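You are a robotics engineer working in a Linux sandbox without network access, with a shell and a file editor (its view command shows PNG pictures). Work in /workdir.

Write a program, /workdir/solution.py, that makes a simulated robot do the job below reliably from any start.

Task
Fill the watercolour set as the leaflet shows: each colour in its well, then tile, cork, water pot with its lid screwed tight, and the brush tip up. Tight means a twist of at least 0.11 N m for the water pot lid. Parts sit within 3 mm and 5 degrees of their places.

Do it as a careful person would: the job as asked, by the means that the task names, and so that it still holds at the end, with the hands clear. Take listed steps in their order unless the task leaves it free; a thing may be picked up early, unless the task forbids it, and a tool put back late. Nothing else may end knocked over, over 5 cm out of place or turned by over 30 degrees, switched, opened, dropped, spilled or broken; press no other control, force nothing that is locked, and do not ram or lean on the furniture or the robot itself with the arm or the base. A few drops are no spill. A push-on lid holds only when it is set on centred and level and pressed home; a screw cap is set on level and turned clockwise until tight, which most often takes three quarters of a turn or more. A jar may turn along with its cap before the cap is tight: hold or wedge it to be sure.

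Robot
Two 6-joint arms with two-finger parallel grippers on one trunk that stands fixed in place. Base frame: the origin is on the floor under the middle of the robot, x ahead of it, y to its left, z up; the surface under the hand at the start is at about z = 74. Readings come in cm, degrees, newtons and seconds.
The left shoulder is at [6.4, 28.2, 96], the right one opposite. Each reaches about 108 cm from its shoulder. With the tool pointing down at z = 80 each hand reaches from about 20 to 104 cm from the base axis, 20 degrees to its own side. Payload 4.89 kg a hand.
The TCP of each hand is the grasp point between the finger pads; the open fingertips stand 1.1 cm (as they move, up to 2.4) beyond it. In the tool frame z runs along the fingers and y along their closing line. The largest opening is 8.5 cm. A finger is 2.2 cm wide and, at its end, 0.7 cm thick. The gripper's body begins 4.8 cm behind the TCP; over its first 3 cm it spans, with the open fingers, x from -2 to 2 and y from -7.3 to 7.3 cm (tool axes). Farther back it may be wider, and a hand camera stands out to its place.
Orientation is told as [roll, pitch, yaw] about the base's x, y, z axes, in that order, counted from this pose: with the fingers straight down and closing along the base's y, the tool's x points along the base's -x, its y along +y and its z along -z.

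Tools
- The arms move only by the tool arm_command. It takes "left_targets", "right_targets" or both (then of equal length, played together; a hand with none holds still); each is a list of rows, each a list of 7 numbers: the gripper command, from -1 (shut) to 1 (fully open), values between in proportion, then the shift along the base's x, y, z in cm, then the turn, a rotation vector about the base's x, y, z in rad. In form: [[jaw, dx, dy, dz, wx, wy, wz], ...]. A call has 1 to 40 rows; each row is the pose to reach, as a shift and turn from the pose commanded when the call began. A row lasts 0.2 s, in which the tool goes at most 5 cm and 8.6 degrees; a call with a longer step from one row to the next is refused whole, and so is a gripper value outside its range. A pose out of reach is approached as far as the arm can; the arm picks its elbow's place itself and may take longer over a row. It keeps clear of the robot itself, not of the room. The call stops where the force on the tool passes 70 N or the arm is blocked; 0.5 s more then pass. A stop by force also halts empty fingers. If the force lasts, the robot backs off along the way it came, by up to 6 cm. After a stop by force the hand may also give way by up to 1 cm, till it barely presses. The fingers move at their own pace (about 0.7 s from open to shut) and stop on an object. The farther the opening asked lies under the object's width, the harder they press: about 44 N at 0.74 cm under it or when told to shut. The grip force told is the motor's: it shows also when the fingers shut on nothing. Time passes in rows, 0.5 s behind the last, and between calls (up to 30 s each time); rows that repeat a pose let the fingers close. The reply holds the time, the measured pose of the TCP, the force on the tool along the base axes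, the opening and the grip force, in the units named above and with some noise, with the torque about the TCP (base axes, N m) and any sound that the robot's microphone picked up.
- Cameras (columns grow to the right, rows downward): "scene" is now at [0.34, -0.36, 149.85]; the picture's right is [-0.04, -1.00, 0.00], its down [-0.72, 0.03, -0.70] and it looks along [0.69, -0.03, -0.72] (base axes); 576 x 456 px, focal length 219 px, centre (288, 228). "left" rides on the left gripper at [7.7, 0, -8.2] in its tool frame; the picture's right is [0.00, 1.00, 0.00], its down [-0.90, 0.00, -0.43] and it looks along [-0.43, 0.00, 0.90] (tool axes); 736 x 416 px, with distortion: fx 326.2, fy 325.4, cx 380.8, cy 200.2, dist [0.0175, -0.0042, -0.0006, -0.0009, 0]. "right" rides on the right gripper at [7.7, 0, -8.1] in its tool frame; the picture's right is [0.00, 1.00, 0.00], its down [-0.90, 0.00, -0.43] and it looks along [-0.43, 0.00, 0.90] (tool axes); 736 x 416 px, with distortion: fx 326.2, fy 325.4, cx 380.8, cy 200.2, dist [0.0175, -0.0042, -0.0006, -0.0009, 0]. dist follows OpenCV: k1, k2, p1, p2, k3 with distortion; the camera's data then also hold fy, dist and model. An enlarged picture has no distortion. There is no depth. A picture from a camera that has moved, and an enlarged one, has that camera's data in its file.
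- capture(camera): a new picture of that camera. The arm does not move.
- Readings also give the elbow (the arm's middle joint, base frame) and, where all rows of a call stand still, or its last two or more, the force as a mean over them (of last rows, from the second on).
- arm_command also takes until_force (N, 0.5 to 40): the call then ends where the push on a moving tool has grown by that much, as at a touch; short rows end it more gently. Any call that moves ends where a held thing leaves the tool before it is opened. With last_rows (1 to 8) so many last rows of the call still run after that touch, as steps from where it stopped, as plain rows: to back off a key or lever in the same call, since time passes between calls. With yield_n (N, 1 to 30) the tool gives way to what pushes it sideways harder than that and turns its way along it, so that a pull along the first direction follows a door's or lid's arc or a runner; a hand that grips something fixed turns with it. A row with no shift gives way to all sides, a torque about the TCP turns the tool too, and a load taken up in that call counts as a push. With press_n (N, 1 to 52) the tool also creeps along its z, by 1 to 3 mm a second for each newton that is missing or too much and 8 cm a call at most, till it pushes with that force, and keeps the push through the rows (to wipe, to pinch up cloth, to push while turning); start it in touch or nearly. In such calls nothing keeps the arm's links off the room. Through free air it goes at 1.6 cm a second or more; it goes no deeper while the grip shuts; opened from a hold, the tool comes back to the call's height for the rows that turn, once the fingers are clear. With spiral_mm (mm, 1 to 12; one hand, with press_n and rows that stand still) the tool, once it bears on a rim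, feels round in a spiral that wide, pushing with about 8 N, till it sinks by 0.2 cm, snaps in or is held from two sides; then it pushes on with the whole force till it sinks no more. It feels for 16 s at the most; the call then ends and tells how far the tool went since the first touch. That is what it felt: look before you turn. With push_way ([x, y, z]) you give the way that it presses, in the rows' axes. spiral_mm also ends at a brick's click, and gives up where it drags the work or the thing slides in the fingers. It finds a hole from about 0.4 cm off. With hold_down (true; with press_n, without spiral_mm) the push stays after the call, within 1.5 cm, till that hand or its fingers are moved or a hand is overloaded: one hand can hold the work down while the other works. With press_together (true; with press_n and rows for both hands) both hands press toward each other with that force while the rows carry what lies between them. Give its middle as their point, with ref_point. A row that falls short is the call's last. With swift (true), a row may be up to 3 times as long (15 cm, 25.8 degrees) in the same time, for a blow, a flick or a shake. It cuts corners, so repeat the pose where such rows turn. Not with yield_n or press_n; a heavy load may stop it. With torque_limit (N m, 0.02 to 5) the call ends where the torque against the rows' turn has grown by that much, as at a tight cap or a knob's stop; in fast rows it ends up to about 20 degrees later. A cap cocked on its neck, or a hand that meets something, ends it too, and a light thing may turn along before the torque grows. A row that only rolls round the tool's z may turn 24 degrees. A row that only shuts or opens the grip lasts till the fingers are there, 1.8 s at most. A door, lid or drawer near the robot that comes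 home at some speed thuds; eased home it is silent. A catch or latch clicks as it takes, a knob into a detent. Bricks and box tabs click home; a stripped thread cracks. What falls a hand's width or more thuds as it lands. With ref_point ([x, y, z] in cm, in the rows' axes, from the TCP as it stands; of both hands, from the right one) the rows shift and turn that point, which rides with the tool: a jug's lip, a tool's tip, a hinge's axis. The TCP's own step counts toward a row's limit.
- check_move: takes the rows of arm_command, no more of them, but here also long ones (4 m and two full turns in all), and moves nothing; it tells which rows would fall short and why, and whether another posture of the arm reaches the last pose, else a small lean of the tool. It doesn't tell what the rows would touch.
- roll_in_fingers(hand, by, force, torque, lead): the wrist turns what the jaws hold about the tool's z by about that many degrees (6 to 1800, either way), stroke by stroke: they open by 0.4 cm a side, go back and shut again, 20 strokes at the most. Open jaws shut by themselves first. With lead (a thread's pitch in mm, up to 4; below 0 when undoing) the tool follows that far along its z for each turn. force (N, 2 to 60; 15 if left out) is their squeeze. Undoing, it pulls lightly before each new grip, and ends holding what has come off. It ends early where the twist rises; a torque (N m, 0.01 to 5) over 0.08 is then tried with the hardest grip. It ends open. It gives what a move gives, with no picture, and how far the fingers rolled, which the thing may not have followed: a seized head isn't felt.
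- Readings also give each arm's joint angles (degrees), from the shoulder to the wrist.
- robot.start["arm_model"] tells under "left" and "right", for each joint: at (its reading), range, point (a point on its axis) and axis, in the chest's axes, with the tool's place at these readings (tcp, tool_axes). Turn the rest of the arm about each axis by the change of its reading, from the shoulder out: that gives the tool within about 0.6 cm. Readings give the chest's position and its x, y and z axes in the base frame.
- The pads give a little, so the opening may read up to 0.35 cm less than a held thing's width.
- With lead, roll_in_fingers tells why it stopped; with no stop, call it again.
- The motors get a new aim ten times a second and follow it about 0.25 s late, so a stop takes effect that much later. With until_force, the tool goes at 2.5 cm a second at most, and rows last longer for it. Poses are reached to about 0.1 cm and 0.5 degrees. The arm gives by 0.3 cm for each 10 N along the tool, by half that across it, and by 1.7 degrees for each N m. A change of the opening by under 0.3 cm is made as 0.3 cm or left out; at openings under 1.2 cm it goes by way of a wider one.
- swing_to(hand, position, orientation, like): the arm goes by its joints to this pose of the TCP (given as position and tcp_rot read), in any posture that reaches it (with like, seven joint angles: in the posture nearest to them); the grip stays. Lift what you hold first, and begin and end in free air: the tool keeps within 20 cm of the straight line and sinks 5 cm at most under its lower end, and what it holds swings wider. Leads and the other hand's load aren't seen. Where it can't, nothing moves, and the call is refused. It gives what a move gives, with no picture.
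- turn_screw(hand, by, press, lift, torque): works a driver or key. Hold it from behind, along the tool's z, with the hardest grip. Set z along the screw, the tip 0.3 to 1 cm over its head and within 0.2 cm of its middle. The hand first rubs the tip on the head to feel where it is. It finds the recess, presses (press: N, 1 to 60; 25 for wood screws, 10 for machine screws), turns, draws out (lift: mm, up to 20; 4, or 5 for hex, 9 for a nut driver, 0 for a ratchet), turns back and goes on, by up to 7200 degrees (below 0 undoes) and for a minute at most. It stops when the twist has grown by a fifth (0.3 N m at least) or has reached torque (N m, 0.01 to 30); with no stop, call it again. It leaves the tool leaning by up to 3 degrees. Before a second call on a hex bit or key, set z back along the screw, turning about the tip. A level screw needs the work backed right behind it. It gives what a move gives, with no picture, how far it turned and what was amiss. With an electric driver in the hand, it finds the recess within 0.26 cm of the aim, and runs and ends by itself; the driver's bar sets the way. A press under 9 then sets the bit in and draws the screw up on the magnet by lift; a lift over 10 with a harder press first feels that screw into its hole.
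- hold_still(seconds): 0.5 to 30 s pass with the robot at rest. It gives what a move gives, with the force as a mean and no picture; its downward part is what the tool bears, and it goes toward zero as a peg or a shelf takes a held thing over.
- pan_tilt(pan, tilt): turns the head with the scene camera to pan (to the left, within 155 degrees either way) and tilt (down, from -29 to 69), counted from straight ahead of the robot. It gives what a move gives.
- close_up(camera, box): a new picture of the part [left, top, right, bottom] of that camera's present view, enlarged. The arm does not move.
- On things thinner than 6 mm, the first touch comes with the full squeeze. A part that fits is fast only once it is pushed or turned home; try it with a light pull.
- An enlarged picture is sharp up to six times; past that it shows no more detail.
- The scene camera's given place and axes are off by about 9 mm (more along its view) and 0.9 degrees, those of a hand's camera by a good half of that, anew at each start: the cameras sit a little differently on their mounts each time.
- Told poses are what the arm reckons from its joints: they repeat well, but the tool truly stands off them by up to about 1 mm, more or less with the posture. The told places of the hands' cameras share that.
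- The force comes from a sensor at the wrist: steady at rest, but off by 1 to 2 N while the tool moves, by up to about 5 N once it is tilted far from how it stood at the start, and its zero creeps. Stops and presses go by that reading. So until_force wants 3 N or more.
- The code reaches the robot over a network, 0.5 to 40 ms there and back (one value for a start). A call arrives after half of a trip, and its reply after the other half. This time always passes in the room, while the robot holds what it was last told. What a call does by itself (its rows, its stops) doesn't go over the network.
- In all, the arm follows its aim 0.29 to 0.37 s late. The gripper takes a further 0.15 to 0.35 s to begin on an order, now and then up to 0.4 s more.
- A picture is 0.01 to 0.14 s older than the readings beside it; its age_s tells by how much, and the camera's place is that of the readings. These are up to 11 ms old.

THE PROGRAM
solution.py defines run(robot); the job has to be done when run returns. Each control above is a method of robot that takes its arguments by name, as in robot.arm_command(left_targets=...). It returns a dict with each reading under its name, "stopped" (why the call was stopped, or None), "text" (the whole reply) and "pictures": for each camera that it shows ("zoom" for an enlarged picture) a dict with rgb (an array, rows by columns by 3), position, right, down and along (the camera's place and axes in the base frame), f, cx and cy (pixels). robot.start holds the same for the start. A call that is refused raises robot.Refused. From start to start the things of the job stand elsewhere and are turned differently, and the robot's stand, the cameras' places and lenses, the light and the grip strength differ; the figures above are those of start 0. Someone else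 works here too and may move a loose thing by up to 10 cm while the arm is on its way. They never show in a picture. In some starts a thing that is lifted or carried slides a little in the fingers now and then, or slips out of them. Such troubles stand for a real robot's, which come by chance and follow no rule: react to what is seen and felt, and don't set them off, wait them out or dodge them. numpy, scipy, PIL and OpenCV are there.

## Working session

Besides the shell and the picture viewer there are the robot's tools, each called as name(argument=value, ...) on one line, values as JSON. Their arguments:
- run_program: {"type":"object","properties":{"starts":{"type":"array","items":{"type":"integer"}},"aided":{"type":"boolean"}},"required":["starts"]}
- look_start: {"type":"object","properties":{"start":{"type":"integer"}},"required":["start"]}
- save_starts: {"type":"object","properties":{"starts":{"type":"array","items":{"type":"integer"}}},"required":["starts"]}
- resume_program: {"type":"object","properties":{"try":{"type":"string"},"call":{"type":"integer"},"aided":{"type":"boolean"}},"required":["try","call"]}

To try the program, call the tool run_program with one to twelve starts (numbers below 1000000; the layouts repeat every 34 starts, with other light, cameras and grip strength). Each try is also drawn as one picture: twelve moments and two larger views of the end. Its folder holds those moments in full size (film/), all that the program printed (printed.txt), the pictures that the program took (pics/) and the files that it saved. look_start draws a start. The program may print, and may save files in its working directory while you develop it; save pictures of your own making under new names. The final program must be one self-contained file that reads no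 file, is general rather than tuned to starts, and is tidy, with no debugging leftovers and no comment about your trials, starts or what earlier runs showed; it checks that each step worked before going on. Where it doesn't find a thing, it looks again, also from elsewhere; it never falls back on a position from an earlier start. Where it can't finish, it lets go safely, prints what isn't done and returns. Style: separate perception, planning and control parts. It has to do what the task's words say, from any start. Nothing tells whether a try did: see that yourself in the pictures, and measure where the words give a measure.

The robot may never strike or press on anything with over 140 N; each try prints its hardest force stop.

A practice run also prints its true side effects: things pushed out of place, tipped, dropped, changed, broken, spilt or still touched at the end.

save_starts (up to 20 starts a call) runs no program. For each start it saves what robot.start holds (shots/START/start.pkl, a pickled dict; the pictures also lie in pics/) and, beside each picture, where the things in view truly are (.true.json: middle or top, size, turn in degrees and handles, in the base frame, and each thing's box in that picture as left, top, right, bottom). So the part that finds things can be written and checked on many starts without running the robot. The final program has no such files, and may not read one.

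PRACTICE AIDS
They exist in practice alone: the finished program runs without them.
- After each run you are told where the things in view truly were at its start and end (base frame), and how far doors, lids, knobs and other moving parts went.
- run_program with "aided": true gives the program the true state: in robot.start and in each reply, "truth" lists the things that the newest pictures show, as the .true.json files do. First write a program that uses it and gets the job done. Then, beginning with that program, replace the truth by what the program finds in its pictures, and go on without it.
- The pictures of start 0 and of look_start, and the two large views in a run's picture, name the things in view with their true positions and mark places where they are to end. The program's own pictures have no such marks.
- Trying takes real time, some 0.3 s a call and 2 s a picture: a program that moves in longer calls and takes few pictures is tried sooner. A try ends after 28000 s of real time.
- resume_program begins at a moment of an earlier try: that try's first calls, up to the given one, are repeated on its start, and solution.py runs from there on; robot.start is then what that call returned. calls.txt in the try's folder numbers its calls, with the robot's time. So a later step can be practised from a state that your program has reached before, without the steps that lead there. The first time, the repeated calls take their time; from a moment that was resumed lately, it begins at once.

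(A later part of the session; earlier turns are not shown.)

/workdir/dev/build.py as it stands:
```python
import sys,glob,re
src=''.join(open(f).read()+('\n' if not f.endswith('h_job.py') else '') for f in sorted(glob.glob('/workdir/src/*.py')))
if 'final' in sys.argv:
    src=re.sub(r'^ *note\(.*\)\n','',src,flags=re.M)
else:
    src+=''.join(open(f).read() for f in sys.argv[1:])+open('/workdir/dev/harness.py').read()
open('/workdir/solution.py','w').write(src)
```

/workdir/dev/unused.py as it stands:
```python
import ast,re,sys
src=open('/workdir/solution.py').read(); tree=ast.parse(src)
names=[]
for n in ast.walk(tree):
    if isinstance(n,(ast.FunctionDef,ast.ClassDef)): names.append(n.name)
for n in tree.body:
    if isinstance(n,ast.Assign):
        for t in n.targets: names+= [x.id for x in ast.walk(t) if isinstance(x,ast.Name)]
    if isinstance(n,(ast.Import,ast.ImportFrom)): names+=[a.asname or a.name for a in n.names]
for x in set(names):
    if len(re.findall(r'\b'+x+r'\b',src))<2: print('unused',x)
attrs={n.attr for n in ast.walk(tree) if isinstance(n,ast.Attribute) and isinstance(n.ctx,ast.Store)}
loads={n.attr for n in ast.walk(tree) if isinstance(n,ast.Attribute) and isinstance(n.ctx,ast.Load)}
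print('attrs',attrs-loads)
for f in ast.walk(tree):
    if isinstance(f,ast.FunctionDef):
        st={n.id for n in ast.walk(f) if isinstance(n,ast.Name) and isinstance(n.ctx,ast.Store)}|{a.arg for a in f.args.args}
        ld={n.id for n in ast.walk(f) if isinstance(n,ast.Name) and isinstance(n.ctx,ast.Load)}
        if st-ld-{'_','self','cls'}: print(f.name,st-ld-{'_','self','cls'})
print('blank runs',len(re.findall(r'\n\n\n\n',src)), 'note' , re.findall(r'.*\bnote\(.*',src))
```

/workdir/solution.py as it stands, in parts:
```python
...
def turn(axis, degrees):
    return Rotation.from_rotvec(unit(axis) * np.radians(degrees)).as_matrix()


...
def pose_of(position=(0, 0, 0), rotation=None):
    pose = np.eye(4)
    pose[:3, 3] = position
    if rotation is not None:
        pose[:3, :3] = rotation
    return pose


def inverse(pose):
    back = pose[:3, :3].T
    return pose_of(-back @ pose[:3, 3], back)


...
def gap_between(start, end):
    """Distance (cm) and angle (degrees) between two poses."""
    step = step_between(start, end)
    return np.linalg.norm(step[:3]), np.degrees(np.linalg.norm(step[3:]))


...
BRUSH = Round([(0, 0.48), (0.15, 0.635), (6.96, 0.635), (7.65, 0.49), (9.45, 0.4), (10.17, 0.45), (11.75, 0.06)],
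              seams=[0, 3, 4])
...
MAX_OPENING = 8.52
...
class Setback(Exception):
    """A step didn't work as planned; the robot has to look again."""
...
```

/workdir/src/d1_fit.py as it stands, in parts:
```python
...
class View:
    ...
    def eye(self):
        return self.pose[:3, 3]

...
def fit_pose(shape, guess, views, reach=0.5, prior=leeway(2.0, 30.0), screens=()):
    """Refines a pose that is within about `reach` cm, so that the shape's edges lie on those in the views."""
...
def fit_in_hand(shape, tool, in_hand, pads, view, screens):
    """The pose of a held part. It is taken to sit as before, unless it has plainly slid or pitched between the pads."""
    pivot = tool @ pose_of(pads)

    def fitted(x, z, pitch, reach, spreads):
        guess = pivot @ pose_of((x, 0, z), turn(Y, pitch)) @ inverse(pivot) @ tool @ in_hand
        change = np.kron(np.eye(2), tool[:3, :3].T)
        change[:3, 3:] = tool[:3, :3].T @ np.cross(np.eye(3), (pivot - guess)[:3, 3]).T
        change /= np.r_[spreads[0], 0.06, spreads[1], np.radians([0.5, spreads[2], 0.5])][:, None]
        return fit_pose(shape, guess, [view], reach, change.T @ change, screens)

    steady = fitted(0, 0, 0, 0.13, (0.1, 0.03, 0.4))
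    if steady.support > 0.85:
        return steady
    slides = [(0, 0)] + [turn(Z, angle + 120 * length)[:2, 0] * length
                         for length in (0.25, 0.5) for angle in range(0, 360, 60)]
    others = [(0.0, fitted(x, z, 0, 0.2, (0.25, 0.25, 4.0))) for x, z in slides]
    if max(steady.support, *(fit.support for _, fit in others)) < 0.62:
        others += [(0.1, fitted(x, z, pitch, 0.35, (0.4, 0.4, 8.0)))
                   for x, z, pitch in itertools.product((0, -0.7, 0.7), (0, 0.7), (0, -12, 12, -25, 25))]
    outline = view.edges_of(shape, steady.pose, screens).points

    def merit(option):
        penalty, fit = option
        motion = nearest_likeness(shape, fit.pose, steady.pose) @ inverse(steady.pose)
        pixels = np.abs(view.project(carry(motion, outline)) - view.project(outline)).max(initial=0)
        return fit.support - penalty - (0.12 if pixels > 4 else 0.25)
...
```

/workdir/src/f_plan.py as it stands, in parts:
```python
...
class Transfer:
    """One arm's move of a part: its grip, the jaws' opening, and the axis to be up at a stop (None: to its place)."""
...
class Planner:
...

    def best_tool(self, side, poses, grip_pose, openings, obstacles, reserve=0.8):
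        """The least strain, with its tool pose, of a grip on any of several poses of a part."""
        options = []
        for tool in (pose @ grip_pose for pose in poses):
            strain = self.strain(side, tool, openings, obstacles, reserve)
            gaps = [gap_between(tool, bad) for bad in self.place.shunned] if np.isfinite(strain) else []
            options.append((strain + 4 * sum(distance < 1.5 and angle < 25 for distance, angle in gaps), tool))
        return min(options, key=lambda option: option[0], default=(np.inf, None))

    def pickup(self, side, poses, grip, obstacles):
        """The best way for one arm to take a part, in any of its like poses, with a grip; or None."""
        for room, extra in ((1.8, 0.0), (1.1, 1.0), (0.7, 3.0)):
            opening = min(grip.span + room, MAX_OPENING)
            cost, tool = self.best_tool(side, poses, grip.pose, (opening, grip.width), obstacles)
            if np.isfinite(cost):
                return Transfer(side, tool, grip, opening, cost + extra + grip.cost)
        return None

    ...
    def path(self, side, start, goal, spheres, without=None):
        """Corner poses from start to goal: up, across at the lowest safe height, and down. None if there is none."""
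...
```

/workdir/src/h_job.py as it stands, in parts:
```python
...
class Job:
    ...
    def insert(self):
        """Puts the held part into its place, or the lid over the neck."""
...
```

```bash
cd /workdir && sed -n 300,600p src/h_job.py && cat src/d3_world.py
```

```text
        self.let_go(1.2)

    def put_aside(self):
        """Sets the held part down on free ground, or failing that on whatever is under it."""
        rig, load = self.rig, self.load
        up = up_axis(rig.tool(load.side) @ load.in_hand)
        try:
            rig.lift(load.side, 1.5)
            self.set_down([X] if load.shape is BRUSH else [Z] if up[2] > 0 else [Z, up])
        except Setback as setback:
            print(f"{load.name}: {setback}")
        if self.holding():
            rig.move(load.side, [shifted(rig.aims[load.side], -15 * Z)], stride=0.4, until_force=4.0)
            self.let_go(1.2)

    # Putting a part into its place

    def measure_holder(self, view):
        place = self.place
        screens = [box.grown(0.25) for thing in place.things for box in thing.boxes()
                   if not thing.seated_as and np.linalg.norm(thing.pose[:3, 3] - place.holder[:3, 3]) < 28]
        fit = follow_slab(place.filled_holder(), place.holder, view, screens)
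        note("holder", fit.supports, step_between(place.holder, fit.pose))
        if fit.support < 0.5:
            raise Setback("the holder isn't where it was")
        place.move_holder(fit.pose)

    def sight(self):
        """Measures the held part and its place in one picture."""
        load, place = self.load, self.place
        view = self.rig.look(load.side)
        if not self.measure_load(view):
            raise Setback("the part doesn't show in the fingers")
        self.measure_holder(view)
        if load.name == "lid":
            pot = place.seated("pot")
            screens = [box.grown(0.15) for box in load.thing.boxes()] + place.screens_around(pot)
            fit = fit_pose(POT, pot.pose, [view], 0.15, leeway(0.1, 0.2, spin=1.0, rise=0.02), screens)
            note("pot", fit.supports, step_between(pot.pose, fit.pose))
            if fit.support < 0.4:
                raise Setback("the pot isn't where it was")
            pot.pose = fit.pose

    def tool_over_seat(self, spin, height):
        return self.load.tool_for(shifted(self.place.seat(self.load.name) @ spin, height * Z))

    def line_up(self, spin):
        """Holds the part over its seat, till a picture shows it nearly in line."""
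        height = depth_of(self.load.name) + 1.0
        for _ in range(3):
            goal = self.tool_over_seat(spin, height)
            if gap_between(self.rig.tool(self.load.side), goal)[0] > 2.5:
                self.travel(self.load.side, goal)
            elif self.rig.move(self.load.side, [goal], stride=0.6):
                raise Setback("the part can't be lined up")
            self.sight()
            distance, angle = gap_between(goal, self.tool_over_seat(spin, height))
            if distance < 0.2 and angle < 2.0:
                return

    def lower(self, spin):
        """Lowers the part by touch and tells whether it went in. On the rim it is pushed, then felt round with."""
        rig, side, depth = self.rig, self.load.side, depth_of(self.load.name)
        seated = self.tool_over_seat(spin, 0)

        def on_rim():
            self.check_hold()
            return rig.tool(side)[2, 3] - seated[2, 3] > min(0.6 * depth, 0.7)

        way = [shifted(seated, height * Z) for height in (depth + 0.6, -0.3)]
        rig.move(side, way, stride=0.12, settle=1, until_force=4.0)
        note("down", rig.force(side), step_between(seated, rig.tool(side)))
        for search in ({}, {"spiral_mm": 3.0}):
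            if on_rim():
                rig.move(side, [], settle=15, press_n=8.0, push_way=[0.0, 0.0, -1.0], **search)
                note("spiral", search, rig.force(side), step_between(seated, rig.tool(side)))
        return not on_rim()

    def insert(self):
        """Puts the held part into its place, or the lid over the neck."""
        spin = self.planner.seat_for(self.load)
        if spin is None:
            raise Setback("the grip doesn't suit the place")
        for _ in range(3):
            self.line_up(spin)
            if self.lower(spin):
                return
            self.rig.lift(self.load.side, 0.8)
        raise Setback("the part doesn't go into its place")

    def check_seat(self, thing, name, side):
        """Looks whether a part that was let go of sits in its place."""
        place, view = self.place, self.rig.look(side)
        self.measure_holder(view)
        seat = nearest_likeness(thing.shape, place.seat(name), thing.pose)
        screens = place.screens_around(thing)
        held = fit_pose(thing.shape, seat, [view], 0.15, leeway(0.1, 0.3, spin=1.5, rise=0.03), screens)
        free = fit_pose(thing.shape, seat, [view], 0.5, leeway(0.4, 8.0), screens)
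        fit = free if free.support > held.support + 0.15 else held
        thing.pose = nearest_likeness(thing.shape, fit.pose, seat)
        note("seated", name, held.support, free.support, step_between(seat, held.pose), step_between(seat, free.pose))
        if fit.support < 0.6 or not place.sits(thing, name):
            raise Setback("the part doesn't sit in its place")
        thing.seated_as = name

    # The lid

    def turn_lid(self, degrees, pace, **options):
        """Turns the tool clockwise about the lid's middle."""
        side = self.load.side
        centre = pose_of((self.rig.aims[side] @ self.load.in_hand)[:3, 3])
        count = max(1, int(abs(degrees) / pace))
        turns = [centre @ pose_of(rotation=turn(Z, -angle)) @ inverse(centre)
                 for angle in np.linspace(0, degrees, count + 1)[1:]]
        return self.rig.follow(side, [motion @ self.rig.aims[side] for motion in turns + turns[-1:]], **options)

    def regrip_lid(self):
        """Opens the fingers, turns the wrist back and takes the lid again, centred and at the same height."""
        rig, load = self.rig, self.load
        side, linkage = load.side, rig.linkages[load.side]
        lid = rig.tool(side) @ load.in_hand
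        position = lid[:3, 3] + Z * (LID_GRIP_HEIGHT + 0.1 + fingertip(load.width))
        rig.set_jaws(side, load.width + 1.2)
        rig.move(side, [linkage.with_spin(position, -Z, -LID_STROKE)])
        rig.set_jaws(side, load.width - SQUEEZE)
        self.check_hold()
        load.in_hand = inverse(rig.tool(side)) @ lid

    def tighten(self, zero):
        """Turns the lid on a degree at a time, pressing the holder down; tells whether it comes to bear the twist."""
        side, twists = self.load.side, [0.0] * 3
        for _ in range(18):
            self.turn_lid(1.0, 1.0, press_n=3 * LID_PRESS)
            twists.append(self.rig.twist(side) - zero)
            note("twist", twists[-1], self.rig.force(side), self.rig.tool(side))
            if twists[-1] > 1.9 * LID_TWIST or np.mean(twists[-3:]) > 1.6 * LID_TWIST:
                note("held twist", twists[-3:])
                return True
        return False

    def screw_lid(self):
        """Turns the lid clockwise under a light push, stroke by stroke, till it is tight."""
        rig, side = self.rig, self.load.side
        zero = rig.twist(side)
        for _ in range(24):
            room = LID_STROKE - rig.linkages[side].spin(rig.tool(side))
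            if room < 20:
                self.regrip_lid()
                zero = rig.twist(side)
            else:
                snug = self.turn_lid(min(room - 12, 115), 3.0, press_n=LID_PRESS, torque_limit=0.8 * LID_TWIST)
                if snug and self.tighten(zero):
                    return
            note("stroke", rig.tool(side), rig.force(side), rig.twist(side) - zero)
            self.check_hold()
        raise Setback("the lid doesn't get tight")

    # The whole job

    def choose(self, name):
        """Finds and measures the named part: the thing, its next move and the pictures. None if it isn't ready yet."""
        place, planner = self.place, self.planner
        self.search([name])
        thing = place.naming().get(name)
        if thing is None:
            raise Setback("the part isn't in sight")
        transfer = planner.transfer(thing, name, self.working)
        side, tool = (transfer.side, transfer.tool) if transfer else planner.nearest_arm(thing)
        views = self.inspect(thing, side, tool)
        if views is None:
            raise Setback("the part isn't where it was seen")
        if place.naming().get(name) is not thing:
            return None
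        rival = place.rival(name)
        if rival:
            note("PRINT rival", rival)
            self.inspect(rival, *planner.nearest_arm(rival))
            return None
        if thing.misfit(name) > 25 + 5 * thing.doubts:
            place.refute(thing)
            raise Setback("the pan doesn't show that paint")
        if name != "lid" and place.sits(thing, name):
            thing.seated_as = name
            return None
        transfer = planner.transfer(thing, name, side)
        drag = planner.drag(thing) if transfer is None or place.misses_at(thing) > 1 else None
        if drag:
            self.draw_out(thing, drag)
            return None
        if transfer is None:
            raise Setback("no grip on the part is free")
        note("transfer", name, transfer.side, transfer.cost, transfer.opening, transfer.grip.width, transfer.tool, transfer.up, transfer.grip.skew)
        return thing, transfer, views

    def advance(self, name):
        """Brings the named part one move nearer to its place."""
        choice = self.choose(name)
        if choice is None:
            return
        thing, transfer, views = choice
        on_pot = name == "lid" and gap_between(thing.pose, self.place.seat(name))[0] < 0.7
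        try:
            self.grasp(thing, name, transfer, views)
        except Setback:
            self.place.shunned.append(transfer.tool)
            raise
        if not on_pot:
            if self.rig.lift(transfer.side, 1.5):
                raise Setback("the part didn't come up")
            if transfer.up is not None:
                self.set_down([transfer.up])
                return
            self.insert()
        if name == "lid":
            self.screw_lid()
        self.let_go(RELEASE)
        self.check_seat(thing, name, transfer.side)

    def clear_hands(self):
        """Sets down what is still held and draws the hand back."""
        rig, load = self.rig, self.load
        if self.holding():
            if load.name == "lid" and gap_between(rig.tool(load.side) @ load.in_hand, self.place.seat("lid"))[0] < 0.6:
                self.let_go(1.2)
            else:
                self.put_aside()
        if self.load:
            self.place.things.remove(load.thing)
            self.load, rig.held_width[load.side] = None, None
            rig.set_jaws(load.side, load.width + RELEASE)
        if self.working:
            rig.draw_back(self.working, 2.0)

    def retire(self):
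        """Lets go of what is held and takes the hand out of the way, as far as the robot can."""
        for step in (self.clear_hands, self.park):
            try:
                step()
            except Setback as setback:
                print(f"While letting go: {setback}")

    def undone(self):
        return [name for name in STEPS if not (self.place and self.place.seated(name))]

    def prepare(self):
        for _ in range(3):
            try:
                return self.start()
            except Setback as setback:
                print(f"{setback}; starting again")
        raise Setback("the set can't be made out")

    def fill(self):
        """Always works on the first step that isn't done, and looks over the whole set at the end."""
        self.prepare()
        tries = dict.fromkeys(STEPS, 0)
        while self.undone():
            name = self.undone()[0]
            tries[name] += 1
            if tries[name] > ATTEMPTS:
                raise Setback(f"{name} doesn't get into its place")
            try:
                self.advance(name)
                if not self.undone():
                    self.survey()
            except Setback as setback:
                print(f"{name}: {setback}; looking again")
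                self.setbacks += 1
                self.clear_hands()
                self.survey()


def run(robot):
    job = Job(robot)
    try:
        job.fill()
    except Setback as setback:
        print(f"Giving up: {setback}")
        job.retire()
    print("Not done: " + ", ".join(job.undone()) if job.undone() else "The set is filled.")

# --------------------------------------------------------------------------------------
# What is known about the workplace
# --------------------------------------------------------------------------------------

class Thing:
    """A part: its shape and pose, the name of its place once it sits there, and what has been learnt of it."""

    def __init__(self, shape, pose, support):
        self.shape, self.pose, self.support = shape, pose, support
        self.seated_as = None
        self.paint_notes, self.paint_hint = [], np.full(len(PAINTS), 8.0)
        self.doubts, self.inspected = 0, False

    def boxes(self):
        return [box.moved(self.pose) for box in self.shape.boxes]

    def upright(self):
        return self.pose[2, 2] > 0.75

    def note_paint(self, view, close):
        """Notes how badly each paint explains a picture. Paint seen from the side says little; a sure note that
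        gainsays the earlier ones replaces them."""
        colour = paint_of(view, self.pose) if self.shape is PAN else None
        if colour is None:
            return
        if not self.upright():
            self.paint_notes, self.paint_hint = [], np.minimum(paint_misfits(colour, 0.35), 12)
            return
        weight, gain_spread = (1.0, 0.07) if close else (0.6, 0.12)
        misfits = weight * np.minimum(paint_misfits(colour, gain_spread), 25)
        earlier = self.paint_misfits()
        if close and (earlier + misfits).min() > earlier.min() + misfits.min() + 10:
            self.paint_notes = []
        self.paint_notes.append(misfits)

    def paint_misfits(self):
        """The likeliest paint's mean misfit, and for the others what all notes together hold against them."""
        if not self.paint_notes:
            return self.paint_hint
        total = np.sum(self.paint_notes, axis=0)
        return total - total.min() * (1 - 1 / len(self.paint_notes))

    def misfit(self, name):
        """How badly the named paint explains what was seen."""
        return self.paint_misfits()[list(PAINTS).index(name)] if name in PAINTS else 0.0

    def distrust(self):
        """How likely it is that a mere pattern of edges was taken for a part."""
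        toppled = self.shape is not BRUSH and not self.upright()
        return 5 * self.doubts + 30 * max(0, 0.9 - self.support) + 3 * toppled

    def certain(self):
        least = 0.68 if self.upright() or self.shape is BRUSH else 0.8
        return self.inspected or (self.support > least and not self.doubts)


class Workplace:
    """The board with the furniture around it, the holder and the parts; also the sightings and grips that failed."""

    def __init__(self, board, holder):
        self.board, self.holder = board, holder
        self.things, self.unnamed, self.clutter = [], [], []
        self.refuted, self.shunned = [], []

    @property
    def table_height(self):
        return self.board[2, 3] - BOARD_SIZE[2]

    def leaflet(self):
        """The leaflet leans back behind the board's far edge."""
        foot = self.board @ pose_of((17.1, 0, -0.35), turn(Y, 30))
        return Box.between((0, -21, -1), (6, 21, 30)).moved(foot)

    def furniture(self):
        drop = -BOARD_SIZE[2]
        table, wall = Box.between((-60, -90, drop - 20), (60, 90, drop)), Box.between((33, -90, drop), (60, 90, 90))
        brush_rest = [Box.between((10.7, y - 0.42, 0), (12.9, y + 0.42, 1.1)) for y in (-1.5, 4.6)]
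        fixed = [box.moved(self.board) for box in [table, wall, BOARD.body] + brush_rest]
        return fixed + [self.leaflet()] + self.clutter

    def obstacles(self, without=None):
        boxes = [box for thing in self.things if thing is not without for box in thing.boxes()]
        return self.furniture() + [HOLDER.body.moved(self.holder)] + boxes

    def ground(self, point):
        """The height of the surface under a point, or None where no part can lie."""
        x, y, _ = carry(inverse(self.board), point)
        if not (-42 < x < 27 and abs(y) < 58) or (x > 17.5 and abs(y) < 21):
            return None
        tops = [thing.pose[2, 3] + thing.shape.height for thing in self.things
                if thing.seated_as and thing.shape is not BRUSH
                and np.all(np.abs(carry(inverse(thing.pose), point)[:2]) < thing.shape.body.half[:2] + 0.9)]
        if tops:
            return max(tops)
        for slab, pose in ((HOLDER, self.holder), (BOARD, self.board)):
            if np.all(np.abs(carry(inverse(pose), point)[:2]) < slab.body.half[:2]):
                return pose[2, 3]
        return self.table_height

    def screens_around(self, thing):
        """Boxes of what stands near a thing and may hide it."""
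        middle = middle_of(thing.shape, thing.pose)
        near = [other for other in self.things
                if other is not thing and 1.5 < np.linalg.norm(middle_of(other.shape, other.pose) - middle) < 14]
        return [box.grown(0.1) for other in near for box in other.boxes()] + [HOLDER.body.moved(self.holder)]

    def seated(self, name):
        return next((thing for thing in self.things if thing.seated_as == name), None)

    def wanted(self, shape):
        """The names of the parts of a shape that aren't in their places yet."""
        return [name for name in STEPS if SHAPES[name] is shape and not self.seated(name)]

    def naming(self):
        """The loose thing that is likeliest to be each wanted part. The paints are shared out all at once."""
        found = {}
        for shape in KINDS:
            names = self.wanted(shape)
            things = [thing for thing in self.things if thing.shape is shape and not thing.seated_as]
            costs = np.reshape([thing.misfit(name) + thing.distrust() for thing in things for name in names],
                               (len(things), len(names)))
            found.update((names[column], things[row]) for row, column in zip(*linear_sum_assignment(costs)))
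        return found

    def missing(self, names):
        """Those of the named parts that haven't been seen anywhere beyond much doubt."""
        naming = self.naming()
        return [name for name in names if not self.seated(name) and not (name in naming and naming[name].certain())]

    def rival(self, name):
        """A pan not yet inspected that is taken for a paint which the named pan might show as well; or None."""
        naming = self.naming()
        thing = naming[name]
        if name not in PAINTS or not thing.upright():
            return None
        return next((other for paint, other in naming.items() if paint in PAINTS and not other.inspected
                     and thing.misfit(paint) < thing.misfit(name) + 12), None)

    def add(self, things):
        """Takes in newly seen things. No more are named than the set has parts; the others are kept in reserve."""
        known = self.things + self.unnamed
        for thing in things:
            thing.doubts = sum(other.shape is thing.shape and overlap(thing, other) for other in self.refuted)
            same = [other for other in known
                    if other.shape is thing.shape and not other.seated_as and overlap(thing, other)]
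            if all(thing.distrust() < other.distrust() - 1.5 and not other.inspected for other in same):
                known = [other for other in known if other not in same] + [thing]
        self.things = known
        likeliest = list(self.naming().values())
        self.things = [thing for thing in known if thing.seated_as or thing in likeliest]
        self.unnamed = [thing for thing in known if thing not in self.things]

    def refute(self, thing):
        """Forgets a thing that a close look didn't bear out, and remembers where that was."""
        self.things.remove(thing)
        self.refuted.append(thing)
        self.add([])

    def misses_at(self, thing):
        """How many grips have failed near a thing."""
        return sum(thing.shape.body.moved(thing.pose).distance(tool[:3, 3]) < 4.0 for tool in self.shunned)

    def support_of(self, thing, view):
        """How well a picture bears out that a thing is where it was; 1 if it doesn't show that spot."""
        fit = fit_pose(thing.shape, thing.pose, [view], 0.3, leeway(0.15, 1.5, rise=0.08), self.screens_around(thing))
        return fit.support if fit.supports else 1.0

    def is_seated(self, shape, pose):
        """Whether a shape at a pose is one of the parts that are in their places already."""
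        return any(np.linalg.norm(middle_of(shape, thing.pose) - middle_of(shape, pose)) < 0.8
                   for thing in self.things if thing.seated_as and thing.shape is shape)

    def seat(self, name):
        """The pose in which a part is to end."""
        if name == "lid":
            foot = self.seated("pot").pose if self.seated("pot") else self.seat("pot")
            return pose_of(carry(foot, Z * POT.size[2]), self.holder[:3, :3])
        return self.holder @ pose_of(np.r_[PLACES[name], -depth_of(name)])

    def sits(self, thing, name):
        seat = self.seat(name)
        distance, angle = gap_between(nearest_likeness(thing.shape, thing.pose, seat), seat)
        return distance < 0.25 and angle < 4.0

    def filled_holder(self):
        back = inverse(self.holder)
        return HOLDER.bearing([(thing.shape, back @ thing.pose) for thing in self.things if thing.seated_as])

    def move_holder(self, pose):
        level = levelled(pose)
        for thing in self.things:
            if thing.seated_as:
                thing.pose = level @ inverse(self.holder) @ thing.pose
        self.holder = level


def depth_of(name):
    """How far a part goes down into its place, or the lid over the neck."""
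    return {"brush": HOLE_DEPTH, "lid": POT.height - POT.size[2]}.get(name, WELL_DEPTH)
```

```bash
cd /workdir && cat dev/ed.py && cat > /tmp/e1.py <<'EOF'
import sys; sys.path.insert(0,'/workdir/dev')
from ed import *
F='/workdir/src/f_plan.py'
def rep(f,a,b):
    s=open(f).read(); assert s.count(a)==1,(f,a,s.count(a)); open(f,'w').write(s.replace(a,b))
rep(F,'''    def best_tool(self, side, poses, grip_pose, openings, obstacles, reserve=0.8):
        """The least strain, with its tool pose, of a grip on any of several poses of a part."""
        options = []
        for tool in (pose @ grip_pose for pose in poses):
            strain = self.strain(side, tool, openings, obstacles, reserve)
            gaps = [gap_between(tool, bad) for bad in self.place.shunned] if np.isfinite(strain) else []
            options.append((strain + 4 * sum(distance < 1.5 and angle < 25 for distance, angle in gaps), tool))
''','''    def best_tool(self, side, poses, grip_pose, openings, obstacles, reserve=0.8, shunned=()):
        """The least strain, with its tool pose, of a grip on any of several poses of a part.

        A tool pose like one that is shunned costs more; like two of them, it is ruled out.
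        """
        options = []
        for tool in (pose @ grip_pose for pose in poses):
            strain = self.strain(side, tool, openings, obstacles, reserve)
            gaps = [gap_between(tool, other) for other in shunned] if np.isfinite(strain) else []
            misses = sum(distance < 1.5 and angle < 25 for distance, angle in gaps)
            options.append((strain + 4 * misses if misses < 2 else np.inf, tool))
''')
rep(F,'''            opening = min(grip.span + room, MAX_OPENING)
            cost, tool = self.best_tool(side, poses, grip.pose, (opening, grip.width), obstacles)
            if np.isfinite(cost):
                return Transfer(side, tool, grip, opening, cost + extra + grip.cost)
''','''            openings = min(grip.span + room, MAX_OPENING), grip.width
            cost, tool = self.best_tool(side, poses, grip.pose, openings, obstacles, shunned=self.place.shunned)
            if np.isfinite(cost):
                return Transfer(side, tool, grip, openings[0], cost + extra + grip.cost)
''')
H='/workdir/src/h_job.py'
rep(H,'''        if transfer is None:
            raise Setback("no grip on the part is free")
''','''        if transfer is None:
            place.shunned.clear()
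            raise Setback("no grip on the part is free")
''')
D='/workdir/src/d1_fit.py'
rep(D,'''    """The pose of a held part. It is taken to sit as before, unless it has plainly slid or pitched between the pads."""
    pivot = tool @ pose_of(pads)

    def fitted(x, z, pitch, reach, spreads):
        guess = pivot @ pose_of((x, 0, z), turn(Y, pitch)) @ inverse(pivot) @ tool @ in_hand
        change = np.kron(np.eye(2), tool[:3, :3].T)
        change[:3, 3:] = tool[:3, :3].T @ np.cross(np.eye(3), (pivot - guess)[:3, 3]).T
        change /= np.r_[spreads[0], 0.06, spreads[1], np.radians([0.5, spreads[2], 0.5])][:, None]
        return fit_pose(shape, guess, [view], reach, change.T @ change, screens)

    steady = fitted(0, 0, 0, 0.13, (0.1, 0.03, 0.4))
''','''    """The pose of a held part. It is taken to sit as before, unless it has plainly slid or pitched between the pads.

    The thin brush may also come to lean toward one pad.
    """
    pivot = tool @ pose_of(pads)
    leans, play = ((0, 2.5, -2.5), 1.0) if shape is BRUSH else ((0,), 0.5)

    def fitted(x, z, pitch, lean, reach, spreads):
        rotation = turn(Y, pitch) @ turn(np.cross(Y, in_hand[:3, 2]), lean)
        guess = pivot @ pose_of((x, 0, z), rotation) @ inverse(pivot) @ tool @ in_hand
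        change = np.kron(np.eye(2), tool[:3, :3].T)
        change[:3, 3:] = tool[:3, :3].T @ np.cross(np.eye(3), (pivot - guess)[:3, 3]).T
        change /= np.r_[spreads[0], 0.06, spreads[1], np.radians([spreads[3], spreads[2], spreads[3]])][:, None]
        return fit_pose(shape, guess, [view], reach, change.T @ change, screens)

    steady = fitted(0, 0, 0, 0, 0.13, (0.1, 0.03, 0.4, 0.5))
''')
rep(D,'''    others = [(0.0, fitted(x, z, 0, 0.2, (0.25, 0.25, 4.0))) for x, z in slides]
''','''    others = [(0.0, fitted(x, z, 0, lean, 0.2, (0.25, 0.25, 4.0, play))) for x, z in slides for lean in leans]
''')
rep(D,'''fitted(x, z, pitch, 0.35, (0.4, 0.4, 8.0)))''','''fitted(x, z, pitch, 0, 0.35, (0.4, 0.4, 8.0, play)))''')
EOF
python3 /tmp/e1.py && python3 dev/build.py final && python3 dev/unused.py; awk 'length>120' solution.py | head; cat dev/x7.py; cat dev/harness.py
```

```text
def sub(p,a,b,n=1):
    p='/workdir/src/'+p+'.py'; s=open(p).read(); assert a in s,(p,a); open(p,'w').write(s.replace(a,b) if n==0 else s.replace(a,b,n))
def between(p,a,b,new):
    p='/workdir/src/'+p+'.py'; s=open(p).read(); i=s.index(a); j=s.index(b,i) if b else len(s); open(p,'w').write(s[:i]+new+s[j:])
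attrs set()
blank runs 0 note []

# stress test: only the brush; let go of it beside the holder's back wall, three times
MAX_CALLS = 520
ATTEMPTS = 30
def experiment(robot):
    rng = np.random.default_rng(int(abs(robot.start["left_position"][0]) * 100))
    todo = [(rng.uniform(10.3, 10.7), rng.uniform(-7, 1), rng.uniform(-2, 2)) for _ in range(3)]
    plain = Job.insert
    Job.undone = lambda self: [] if self.place and self.place.seated("brush") else ["brush"]
    def insert(self):
        load = self.load
        if not todo:
            return plain(self)
        x, y, a = todo.pop(0)
        H = pose_of(self.place.holder[:3, 3], turn(Z, heading(self.place.board)))
        now = self.rig.tool(load.side) @ load.in_hand
        obstacles = Obstacles(self.place.obstacles(load.thing))
        options = []
        for flip in (0, 180):
            rot = align(now[:3, 2] * (1, 1, 0), H[:3, :3] @ turn(Z, flip + a) @ Y) @ now[:3, :3]
            tool = load.tool_for(pose_of(carry(H, (x, y, 0.0)), rot) @ pose_of(-Z * 5.9))
            for _ in range(40):
                if self.planner.clearance(load.side, tool, hand_spheres(load.width + 0.6), obstacles) < 0.15:
                    tool = shifted(tool, 0.1 * Z)
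            link = self.planner.linkages[load.side]
            options.append((rng.random() + 1000 * (link.slack(tool) < 1), tool))
        tool = min(options, key=lambda o: o[0])[1]
        self.travel(load.side, tool)
        note("PRINT", "DROP", load.name, x, y, (tool @ load.in_hand)[2, 3] - H[2, 3], "wall x", H[0, 3] + 9.5)
        self.rig.set_jaws(load.side, load.width + 0.6)
        self.rig.lift(load.side, 4)
        raise Setback("dropped on purpose")
    Job.insert = insert
    _run(robot)

# ---- development harness (not part of the final program) ----
import pickle, time, traceback
_LOG = dict(calls=[], notes=[])
_OUT = []
Rig.force = lambda self, side: np.array(self.readings[side + '_contact_force'])
_KIND = {id(v): k for k, v in dict(pan=PAN, tile=TILE, cork=CORK, pot=POT, lid=LID, brush=BRUSH).items()}
def _fmt(a):
    if isinstance(a, Thing):
        m = middle_of(a.shape, a.pose)
        return f"{_KIND[id(a.shape)]}({m[0]:.2f},{m[1]:.2f},{m[2]:.2f} h{heading(a.pose):.0f} t{angle_between(a.pose[:3,2],Z):.0f})"
    if isinstance(a, np.ndarray):
        if a.shape == (4, 4):
            return f"<{a[0,3]:.1f},{a[1,3]:.1f},{a[2,3]:.1f} h{heading(a):.0f} z{a[:3,2].round(2).tolist()}>"
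        if a.shape == (6,):
            return "[" + " ".join(f"{x*10:.1f}" for x in a[:3]) + "mm " + " ".join(f"{x:.1f}" for x in np.degrees(a[3:])) + "d]"
        return "[" + " ".join(f"{x:.2f}" for x in a.ravel()) + "]"
    if isinstance(a, (list, tuple)):
        return "[" + " ".join(_fmt(x) for x in a) + "]"
    if isinstance(a, (float, np.floating)):
        return f"{a:.2f}"
    return str(a)
def note(*args):
    line = f"{len(_LOG['calls'])}: " + " ".join(_fmt(a) for a in args)
    _OUT.append(line)
    if globals().get("ECHO"): _print(line)
_print = print
def print(*args):
    note("PRINT", *args); _print(*args)
class _Recorder:
    def __init__(self, robot):
        self._r = robot; self.Refused = robot.Refused; self.start = robot.start
        _LOG['start'] = self._strip(robot.start)
    def _strip(self, reply):
        out = {k: v for k, v in reply.items() if k != 'pictures'}
        out['pictures'] = {c: {k: v for k, v in p.items() if k != 'rgb'} for c, p in reply.get('pictures', {}).items()}
        return out
    def __getattr__(self, name):
        def call(**kw):
            if len(_LOG['calls']) > globals().get('MAX_CALLS', 750): raise RuntimeError('dev abort')
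            try:
                reply = getattr(self._r, name)(**kw)
            except self._r.Refused as e:
                _LOG['calls'].append((name, kw, str(e))); note("REFUSED", name, e); raise
            _LOG['calls'].append((name, kw, self._strip(reply)))
            extra = [l for l in reply['text'].split('\n') if not any(l.startswith(p) for p in ('clock', 'left_', 'right_', 'chest', 'head', 'left joints', 'right joints'))]
            if name not in ('capture', 'close_up') and extra: note("  text", name, " | ".join(extra))
            return reply
        return call
_run = run
def run(robot):
    t = time.time()
    try:
        (globals().get("experiment") or _run)(_Recorder(robot))
    except Exception:
        note(traceback.format_exc()); _print(traceback.format_exc()[-600:])
    finally:
        _print("real", round(time.time() - t), "cpu", round(time.process_time()))
        pickle.dump(_LOG, open("log.pkl", "wb")); open("notes.txt", "w").write("\n".join(_OUT) + "\n")
```

```bash
cd /workdir && python3 dev/build.py dev/x7.py && python3 -c "import solution"
```

```text
(no output)
```

run_program(starts=[2017,2009])

```text
start 2017: the program ran to its end; ended at 446 s after 288 calls; force stops 0; side effects: none; picture: runs/028_start2017/film.png
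truly, at the start (base frame, cm): pan holder middle [59.6, -12.0, 76.0], turned -90.0 degrees; yellow paint pan middle [46.2, -45.4, 75.3], turned -59.0 degrees; orange paint pan middle [80.2, 16.8, 75.3], turned 42.0 degrees; red paint pan middle [54.8, -54.7, 74.8], turned -6.0 degrees; pink paint pan middle [41.7, 0.5, 74.8], turned -109.0 degrees; purple paint pan middle [53.2, -36.3, 75.7], turned 80.0 degrees; blue paint pan middle [54.7, 26.2, 75.7], turned 43.0 degrees; teal paint pan middle [60.6, 8.0, 75.7], turned -94.0 degrees; green paint pan middle [40.1, -24.6, 74.8], turned -165.0 degrees; brown paint pan middle [68.2, 15.4, 75.7], turned 137.0 degrees; beige paint pan middle [77.8, -50.0, 75.7], turned 98.0 degrees; grey paint pan middle [60.6, -32.0, 75.7], turned -91.0 degrees; black paint pan middle [46.3, 22.9, 75.2], turned 3.0 degrees; mixing tile middle [71.3, 29.3, 75.5], turned 96.0 degrees; cork dabbing block middle [68.4, 7.2, 76.0], turned -158.0 degrees; square water pot middle [75.3, -42.9, 76.9], turned 110.0 degrees
truly, at the end (base frame, cm): pan holder middle [59.6, -12.0, 76.0], turned -90.0 degrees; yellow paint pan middle [46.2, -45.4, 75.3], turned -59.0 degrees; orange paint pan middle [80.2, 16.8, 75.3], turned 42.0 degrees; red paint pan middle [54.8, -54.7, 74.8], turned -6.0 degrees; pink paint pan middle [41.7, 0.5, 74.8], turned -109.0 degrees; purple paint pan middle [53.2, -36.3, 75.7], turned 80.0 degrees; blue paint pan middle [54.7, 26.2, 75.7], turned 43.0 degrees; teal paint pan middle [60.6, 8.0, 75.7], turned -94.0 degrees; green paint pan middle [40.0, -24.6, 74.8], turned -163.0 degrees; brown paint pan middle [68.2, 15.4, 75.7], turned 137.0 degrees; beige paint pan middle [77.8, -50.0, 75.7], turned 98.0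 degrees; grey paint pan middle [60.6, -32.0, 75.7], turned -91.0 degrees; black paint pan middle [46.2, 22.9, 75.2], turned 3.0 degrees; mixing tile middle [71.3, 29.4, 75.5], turned 95.0 degrees; cork dabbing block middle [68.4, 7.2, 76.0], turned -158.0 degrees; square water pot middle [75.3, -42.9, 76.9], turned 110.0 degrees
brush: dropped on purpose; looking again
brush: dropped on purpose; looking again
brush: the fingertips don't meet the part's top; looking again
brush: dropped on purpose; looking again
brush: a finger touched something on the way down; looking again
brush: a finger touched something on the way down; looking again
brush: the hand didn't arrive (stopped in row 12 (left hand): the held thing left the tool; the commanded pose is now the measured one); looking again
The set is filled.
real 368 cpu 99

start 2009: the program ran to its end; ended at 321 s after 186 calls; force stops 0; side effects: none; picture: runs/028_start2009/film.png
truly, at the start (base frame, cm): pan holder middle [74.6, -17.0, 76.0], turned -90.0 degrees; yellow paint pan middle [52.6, -51.0, 74.8], turned -52.0 degrees; orange paint pan middle [76.1, 21.4, 75.7], turned 90.0 degrees; red paint pan middle [86.2, -58.3, 75.2], turned 96.0 degrees; pink paint pan middle [54.5, -7.5, 74.8], turned -169.0 degrees; purple paint pan middle [64.9, -52.7, 75.7], turned -36.0 degrees; blue paint pan middle [57.8, 12.1, 74.8], turned 43.0 degrees; teal paint pan middle [81.3, 5.8, 75.7], turned -105.0 degrees; green paint pan middle [61.2, -39.7, 75.2], turned 178.0 degrees; brown paint pan middle [86.7, 22.1, 75.7], turned -142.0 degrees; beige paint pan middle [77.5, -59.6, 74.8], turned 88.0 degrees; grey paint pan middle [84.0, -35.2, 75.7], turned 143.0 degrees; black paint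 pan middle [68.2, 14.6, 75.7], turned 86.0 degrees; mixing tile middle [94.8, 13.8, 75.5], turned 105.0 degrees; cork dabbing block middle [88.5, 3.0, 76.0], turned 142.0 degrees; square water pot middle [76.9, -50.7, 76.9], turned -79.0 degrees
truly, at the end (base frame, cm): pan holder middle [74.6, -17.0, 76.0], turned -90.0 degrees; yellow paint pan middle [52.6, -51.0, 74.8], turned -52.0 degrees; orange paint pan middle [76.1, 21.4, 75.7], turned 90.0 degrees; red paint pan middle [86.2, -58.3, 75.2], turned 95.0 degrees; pink paint pan middle [54.5, -7.5, 74.8], turned -169.0 degrees; purple paint pan middle [64.9, -52.7, 75.7], turned -36.0 degrees; blue paint pan middle [57.8, 12.1, 74.8], turned 43.0 degrees; teal paint pan middle [81.3, 5.8, 75.7], turned -105.0 degrees; green paint pan middle [61.2, -39.7, 75.2], turned 178.0 degrees; brown paint pan middle [86.7, 22.1, 75.7], turned -142.0 degrees; beige paint pan middle [77.5, -59.6, 74.8], turned 88.0 degrees; grey paint pan middle [84.0, -35.2, 75.7], turned 143.0 degrees; black paint pan middle [68.2, 14.6, 75.7], turned 86.0 degrees; mixing tile middle [94.8, 13.8, 75.5], turned 105.0 degrees; cork dabbing block middle [88.5, 3.0, 76.0], turned 142.0 degrees; square water pot middle [76.9, -50.7, 76.9], turned -79.0 degrees
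brush: the hand didn't arrive (stopped in row 3 (right hand): the held thing left the tool; the commanded pose is now the measured one); looking again
brush: dropped on purpose; looking again
brush: dropped on purpose; looking again
The set is filled.
real 251 cpu 59
```

```bash
cd /workdir && grep -v "  text" runs/028_start2017/notes.txt | cut -c1-220 | tail -120
```

```text
6: find_set 0.93 0.87
41: calibration [0.95 0.91 0.96 0.99 0.97 0.61 0.94 0.92 0.92 0.98 0.96]
41: holder [59.63 -12.01 77.08] 0.15 board [63.11 -12.01 74.88] 0.16
41: seen [[black pan(46.24,22.92,75.17 h-87 t25) 0.97 2.64] [pink pan(41.64,0.44,74.74 h-19 t0) 0.96 0.08] [orange pan(80.23,16.85,75.15 h-50 t17) 0.95 0.72] [yellow pan(46.27,-45.49,75.33 h-147 t15) 0.95 0.56] [beige pa
41: dropped [[pan(72.68,-10.94,76.21 h-95 t30) 0.59] [pan(52.25,24.45,76.44 h-58 t31) 0.57]] explained 0 0
46: inspect brush(75.70,-12.92,75.71 h2 t92) [0.81 0.82] brush(74.97,-12.89,76.51 h0 t90)
46: colours [[8 beige] [8 black]]
46: transfer brush right 9.41 3.07 1.27 <75.0,-11.5,77.8 h-90 z[-0.0, 0.56, -0.83]> None [0.00 0.00 0.00]
48: last look [0.79 0.83 0.90] 0.92 [-0.2 -0.2 -0.1mm 0.0 -0.0 0.0d]
50: gripped 1.27 1.27 27.60 [0.1 -0.5 0.8mm -0.0 0.1 -0.2d]
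53: PRINT DROP brush 10.64 -2.09 1.52 wall x 69.13
55: PRINT brush: dropped on purpose; looking again
71: seen []
71: dropped [[cork(44.59,-43.52,76.97 h-180 t82) 0.60]] explained 0 0
73: seen [[brush brush(70.39,-14.44,75.88 h0 t92) 0.83 0.00]]
73: dropped [[pan(78.73,15.41,75.26 h134 t162) 0.69]] explained 0 0
77: inspect brush(70.39,-14.44,75.88 h0 t92) [0.81 0.78] brush(70.57,-14.36,75.56 h1 t90)
77: colours [[8 beige] [8 black]]
77: drag brush(70.57,-14.36,75.56 h1 t90) right <70.5,-16.2,78.6 h-179 z[0.0, 0.0, -1.0]> [24.0 0.6 0.0mm 0.0 0.0 0.0d]
80: touch True [-0.0 -0.1 -0.4mm 0.1 -0.2 0.1d] [-0.50 0.50 1.50]
81: dragged [-11.9 -0.2 -0.3mm 0.2 -0.2 0.2d] [-1.50 1.40 5.40]
82: dragged [0.3 -0.0 -0.7mm 0.1 -0.1 0.2d] [-0.30 0.90 4.10]
87: inspect brush(71.77,-14.33,75.56 h1 t90) [0.84 0.79] brush(71.79,-14.32,75.59 h1 t90)
87: colours [[8 beige] [8 black]]
87: transfer brush right 14.70 2.37 1.27 <71.8,-15.1,77.8 h91 z[0.01, -0.56, -0.83]> None [0.00 0.00 0.00]
89: last look [0.84 0.78 0.85] 0.86 [0.1 -0.1 -0.2mm 0.1 0.0 0.1d]
91: gripped 1.27 1.27 27.10 [0.0 -0.3 0.0mm 0.0 0.1 0.2d]
94: PRINT DROP brush 10.54 -0.41 0.73 wall x 69.13
96: PRINT brush: dropped on purpose; looking again
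112: seen [[red pan(54.96,-54.79,74.71 h-97 t1) 0.86 0.20]]
112: dropped [[pan(52.38,24.42,76.33 h-56 t30) 0.58]] explained 0 0
114: seen [[brush brush(70.34,-12.31,75.76 h0 t91) 0.69 0.00]]
114: dropped [[pan(75.80,-41.33,76.52 h9 t85) 0.61]] explained 0 0
119: inspect brush(70.34,-12.31,75.76 h0 t91) [0.80 0.79] brush(70.45,-12.54,75.57 h1 t90)
119: colours [[8 beige] [8 black]]
119: drag brush(70.45,-12.54,75.57 h1 t90) right <70.5,-10.7,78.6 h-179 z[0.0, 0.0, -1.0]> [20.0 0.2 0.0mm 0.0 0.0 0.0d]
122: touch False [0.2 0.3 -6.3mm -0.0 0.2 0.0d] [-0.50 0.20 0.50]
122: PRINT brush: the fingertips don't meet the part's top; looking again
137: gone brush(70.45,-12.54,75.57 h1 t90)
137: seen [[brush brush(71.63,-18.10,76.04 h4 t89) 0.79 0.00]]
137: dropped [[pan(52.34,24.40,76.38 h-56 t30) 0.57]] explained 0 0
141: inspect brush(71.63,-18.10,76.04 h4 t89) [0.84 0.75] brush(72.14,-18.34,75.60 h5 t90)
141: colours [[8 beige] [8 black]]
141: transfer brush right 13.92 2.37 1.27 <72.1,-17.6,77.8 h-85 z[-0.05, 0.56, -0.82]> None [0.00 0.00 0.00]
143: last look [0.84 0.76 0.89] 0.89 [0.1 0.3 -0.3mm -0.2 -0.0 -0.1d]
145: gripped 1.27 1.27 30.20 [0.3 0.2 -0.3mm 0.1 0.3 -0.0d]
148: PRINT DROP brush 10.38 -0.93 0.73 wall x 69.13
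150: PRINT brush: dropped on purpose; looking again
166: seen []
166: dropped [[pan(52.35,24.40,76.37 h-56 t30) 0.58] [pan(80.73,-66.84,75.20 h-83 t165) 0.59]] explained 0 0
168: seen []
168: dropped [[tile(86.61,29.87,75.73 h-109 t13) 0.66] [pan(60.12,4.83,76.23 h-180 t16) 0.63] [cork(55.08,35.68,75.99 h-135 t19) 0.59] [pan(46.80,18.83,75.67 h103 t27) 0.57]] explained 0 0
170: seen [[brush brush(70.06,-13.32,75.99 h-1 t91) 0.92 0.00]]
170: dropped [] explained 0 0
174: inspect brush(70.06,-13.32,75.99 h-1 t91) [0.82 0.78] brush(70.12,-13.08,75.64 h-1 t90)
174: colours [[8 beige] [8 black]]
174: drag brush(70.12,-13.08,75.64 h-1 t90) right <70.8,-15.0,78.7 h179 z[-0.17, 0.0, -0.98]> [16.0 -0.3 0.0mm 0.0 0.0 0.0d]
177: touch True [0.9 -0.3 -2.0mm 0.2 0.1 -0.1d] [-0.20 0.10 0.00]
178: dragged [1.0 -0.1 -3.7mm 0.2 0.1 -0.1d] [-0.10 0.50 5.20]
183: inspect brush(70.92,-13.09,75.64 h-1 t90) [0.82 0.82] brush(70.99,-13.07,75.62 h-1 t90)
183: colours [[8 beige] [8 black]]
183: drag brush(70.99,-13.07,75.62 h-1 t90) right <70.5,-14.9,78.7 h179 z[0.0, 0.0, -1.0]> [32.0 -0.4 0.0mm 0.0 0.0 0.0d]
186: touch True [0.2 0.3 -1.0mm -0.1 0.0 -0.2d] [-0.30 0.70 0.50]
187: dragged [-15.8 0.5 -1.2mm -0.1 -0.1 -0.2d] [-0.60 -0.30 4.10]
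188: dragged [0.4 0.4 -1.2mm -0.1 -0.1 -0.1d] [0.00 -0.60 3.90]
193: inspect brush(72.59,-13.09,75.62 h-1 t90) [0.83 0.79] brush(72.62,-13.09,75.53 h-1 t90)
193: colours [[8 beige] [8 black]]
193: transfer brush right 14.03 3.07 1.27 <72.6,-13.9,77.7 h89 z[-0.01, -0.56, -0.83]> None [0.00 0.00 0.00]
195: last look [0.83 0.79 0.88] 0.88 [0.1 -0.2 0.3mm -0.1 0.0 0.0d]
196: PRINT brush: a finger touched something on the way down; looking again
211: seen []
211: dropped [[pan(52.35,24.41,76.37 h-56 t30) 0.57] [cork(44.51,-43.66,77.08 h170 t78) 0.65] [pan(78.65,15.47,75.37 h-74 t160) 0.55]] explained 0 0
215: inspect brush(72.63,-13.11,75.55 h89 t90) [0.82 0.79] brush(72.59,-13.11,75.60 h169 t90)
215: colours [[8 beige] [8 black]]
215: transfer brush right 17.98 3.07 1.27 <72.6,-13.9,77.8 h89 z[-0.01, -0.56, -0.83]> None [0.00 0.00 0.00]
217: last look [0.79 0.78 0.88] 0.90 [0.2 0.1 -0.0mm -0.1 0.0 -0.0d]
218: PRINT brush: a finger touched something on the way down; looking again
233: seen []
233: dropped [[pan(44.84,-43.14,75.68 h-151 t34) 0.57] [pan(52.35,24.42,76.35 h-56 t30) 0.57]] explained 0 0
237: inspect brush(72.61,-13.10,75.59 h89 t90) [0.76 0.67] brush(72.48,-12.98,75.68 h-1 t91)
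237: colours [[8 beige] [8 black]]
237: transfer brush left 19.94 3.07 1.27 <72.5,-11.6,77.6 h89 z[-0.0, -0.02, -1.0]> [1.00 0.00 0.00] [0.00 0.00 0.00]
239: last look [0.74 0.67 0.83] 0.84 [0.8 0.0 -1.2mm 0.5 -0.0 0.3d]
241: gripped 1.27 1.27 29.00 [0.3 0.3 0.4mm -0.0 -0.1 -0.0d]
242: stop <37.3,-16.2,74.6 h-45 z[-0.71, 0.71, 0.0]>
243: PRINT brush: the hand didn't arrive (stopped in row 12 (left hand): the held thing left the tool; the commanded pose is now the measured one); looking again
259: seen [[green pan(40.14,-24.68,74.72 h-73 t2) 0.93 0.68] [brush brush(39.92,-18.12,74.68 h20 t93) 0.86 0.00]]
259: dropped [[pan(52.36,24.42,76.34 h-55 t30) 0.58] [cork(44.59,-43.64,77.08 h172 t77) 0.57] [pan(77.55,-13.39,76.53 h97 t99) 0.55]] explained 0 0
263: inspect brush(39.92,-18.12,74.68 h20 t93) [0.77 0.90] brush(39.85,-17.99,74.72 h20 t90)
263: colours [[8 beige] [8 black]]
263: transfer brush left 12.60 3.07 1.27 <40.1,-18.7,76.9 h110 z[0.19, -0.53, -0.83]> None [0.00 0.00 0.00]
265: last look [0.70 0.91 0.86] 0.85 [0.3 0.0 -0.2mm 0.1 0.0 0.2d]
267: gripped 1.27 1.27 29.20 [-0.1 0.2 -0.0mm -0.2 0.2 -0.2d]
270: in hand [0.82] [0.1 0.4 0.1mm -0.1 -0.1 -0.2d]
270: holder [1.00] [-0.7 0.5 0.0mm -0.0 0.0 0.0d]
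271: down [-0.20 -1.40 2.40] [0.4 -0.1 1.1mm 0.2 0.1 -0.2d]
274: holder [0.96] [-0.2 0.1 -0.1mm 0.0 -0.0 0.0d]
274: seated brush 0.87 0.94 [-0.7 -0.9 -0.0mm 0.1 -0.1 -0.0d] [-1.6 -1.9 -1.7mm 0.0 0.0 -0.0d]
288: seen []
288: dropped [[tile(84.62,30.18,77.08 h-102 t30) 0.60] [pan(52.34,24.41,76.37 h-56 t30) 0.56] [pan(77.60,15.22,76.32 h-74 t159) 0.57] [cork(44.46,-43.59,77.05 h174 t80) 0.56]] explained 1 1
288: PRINT The set is filled.
```

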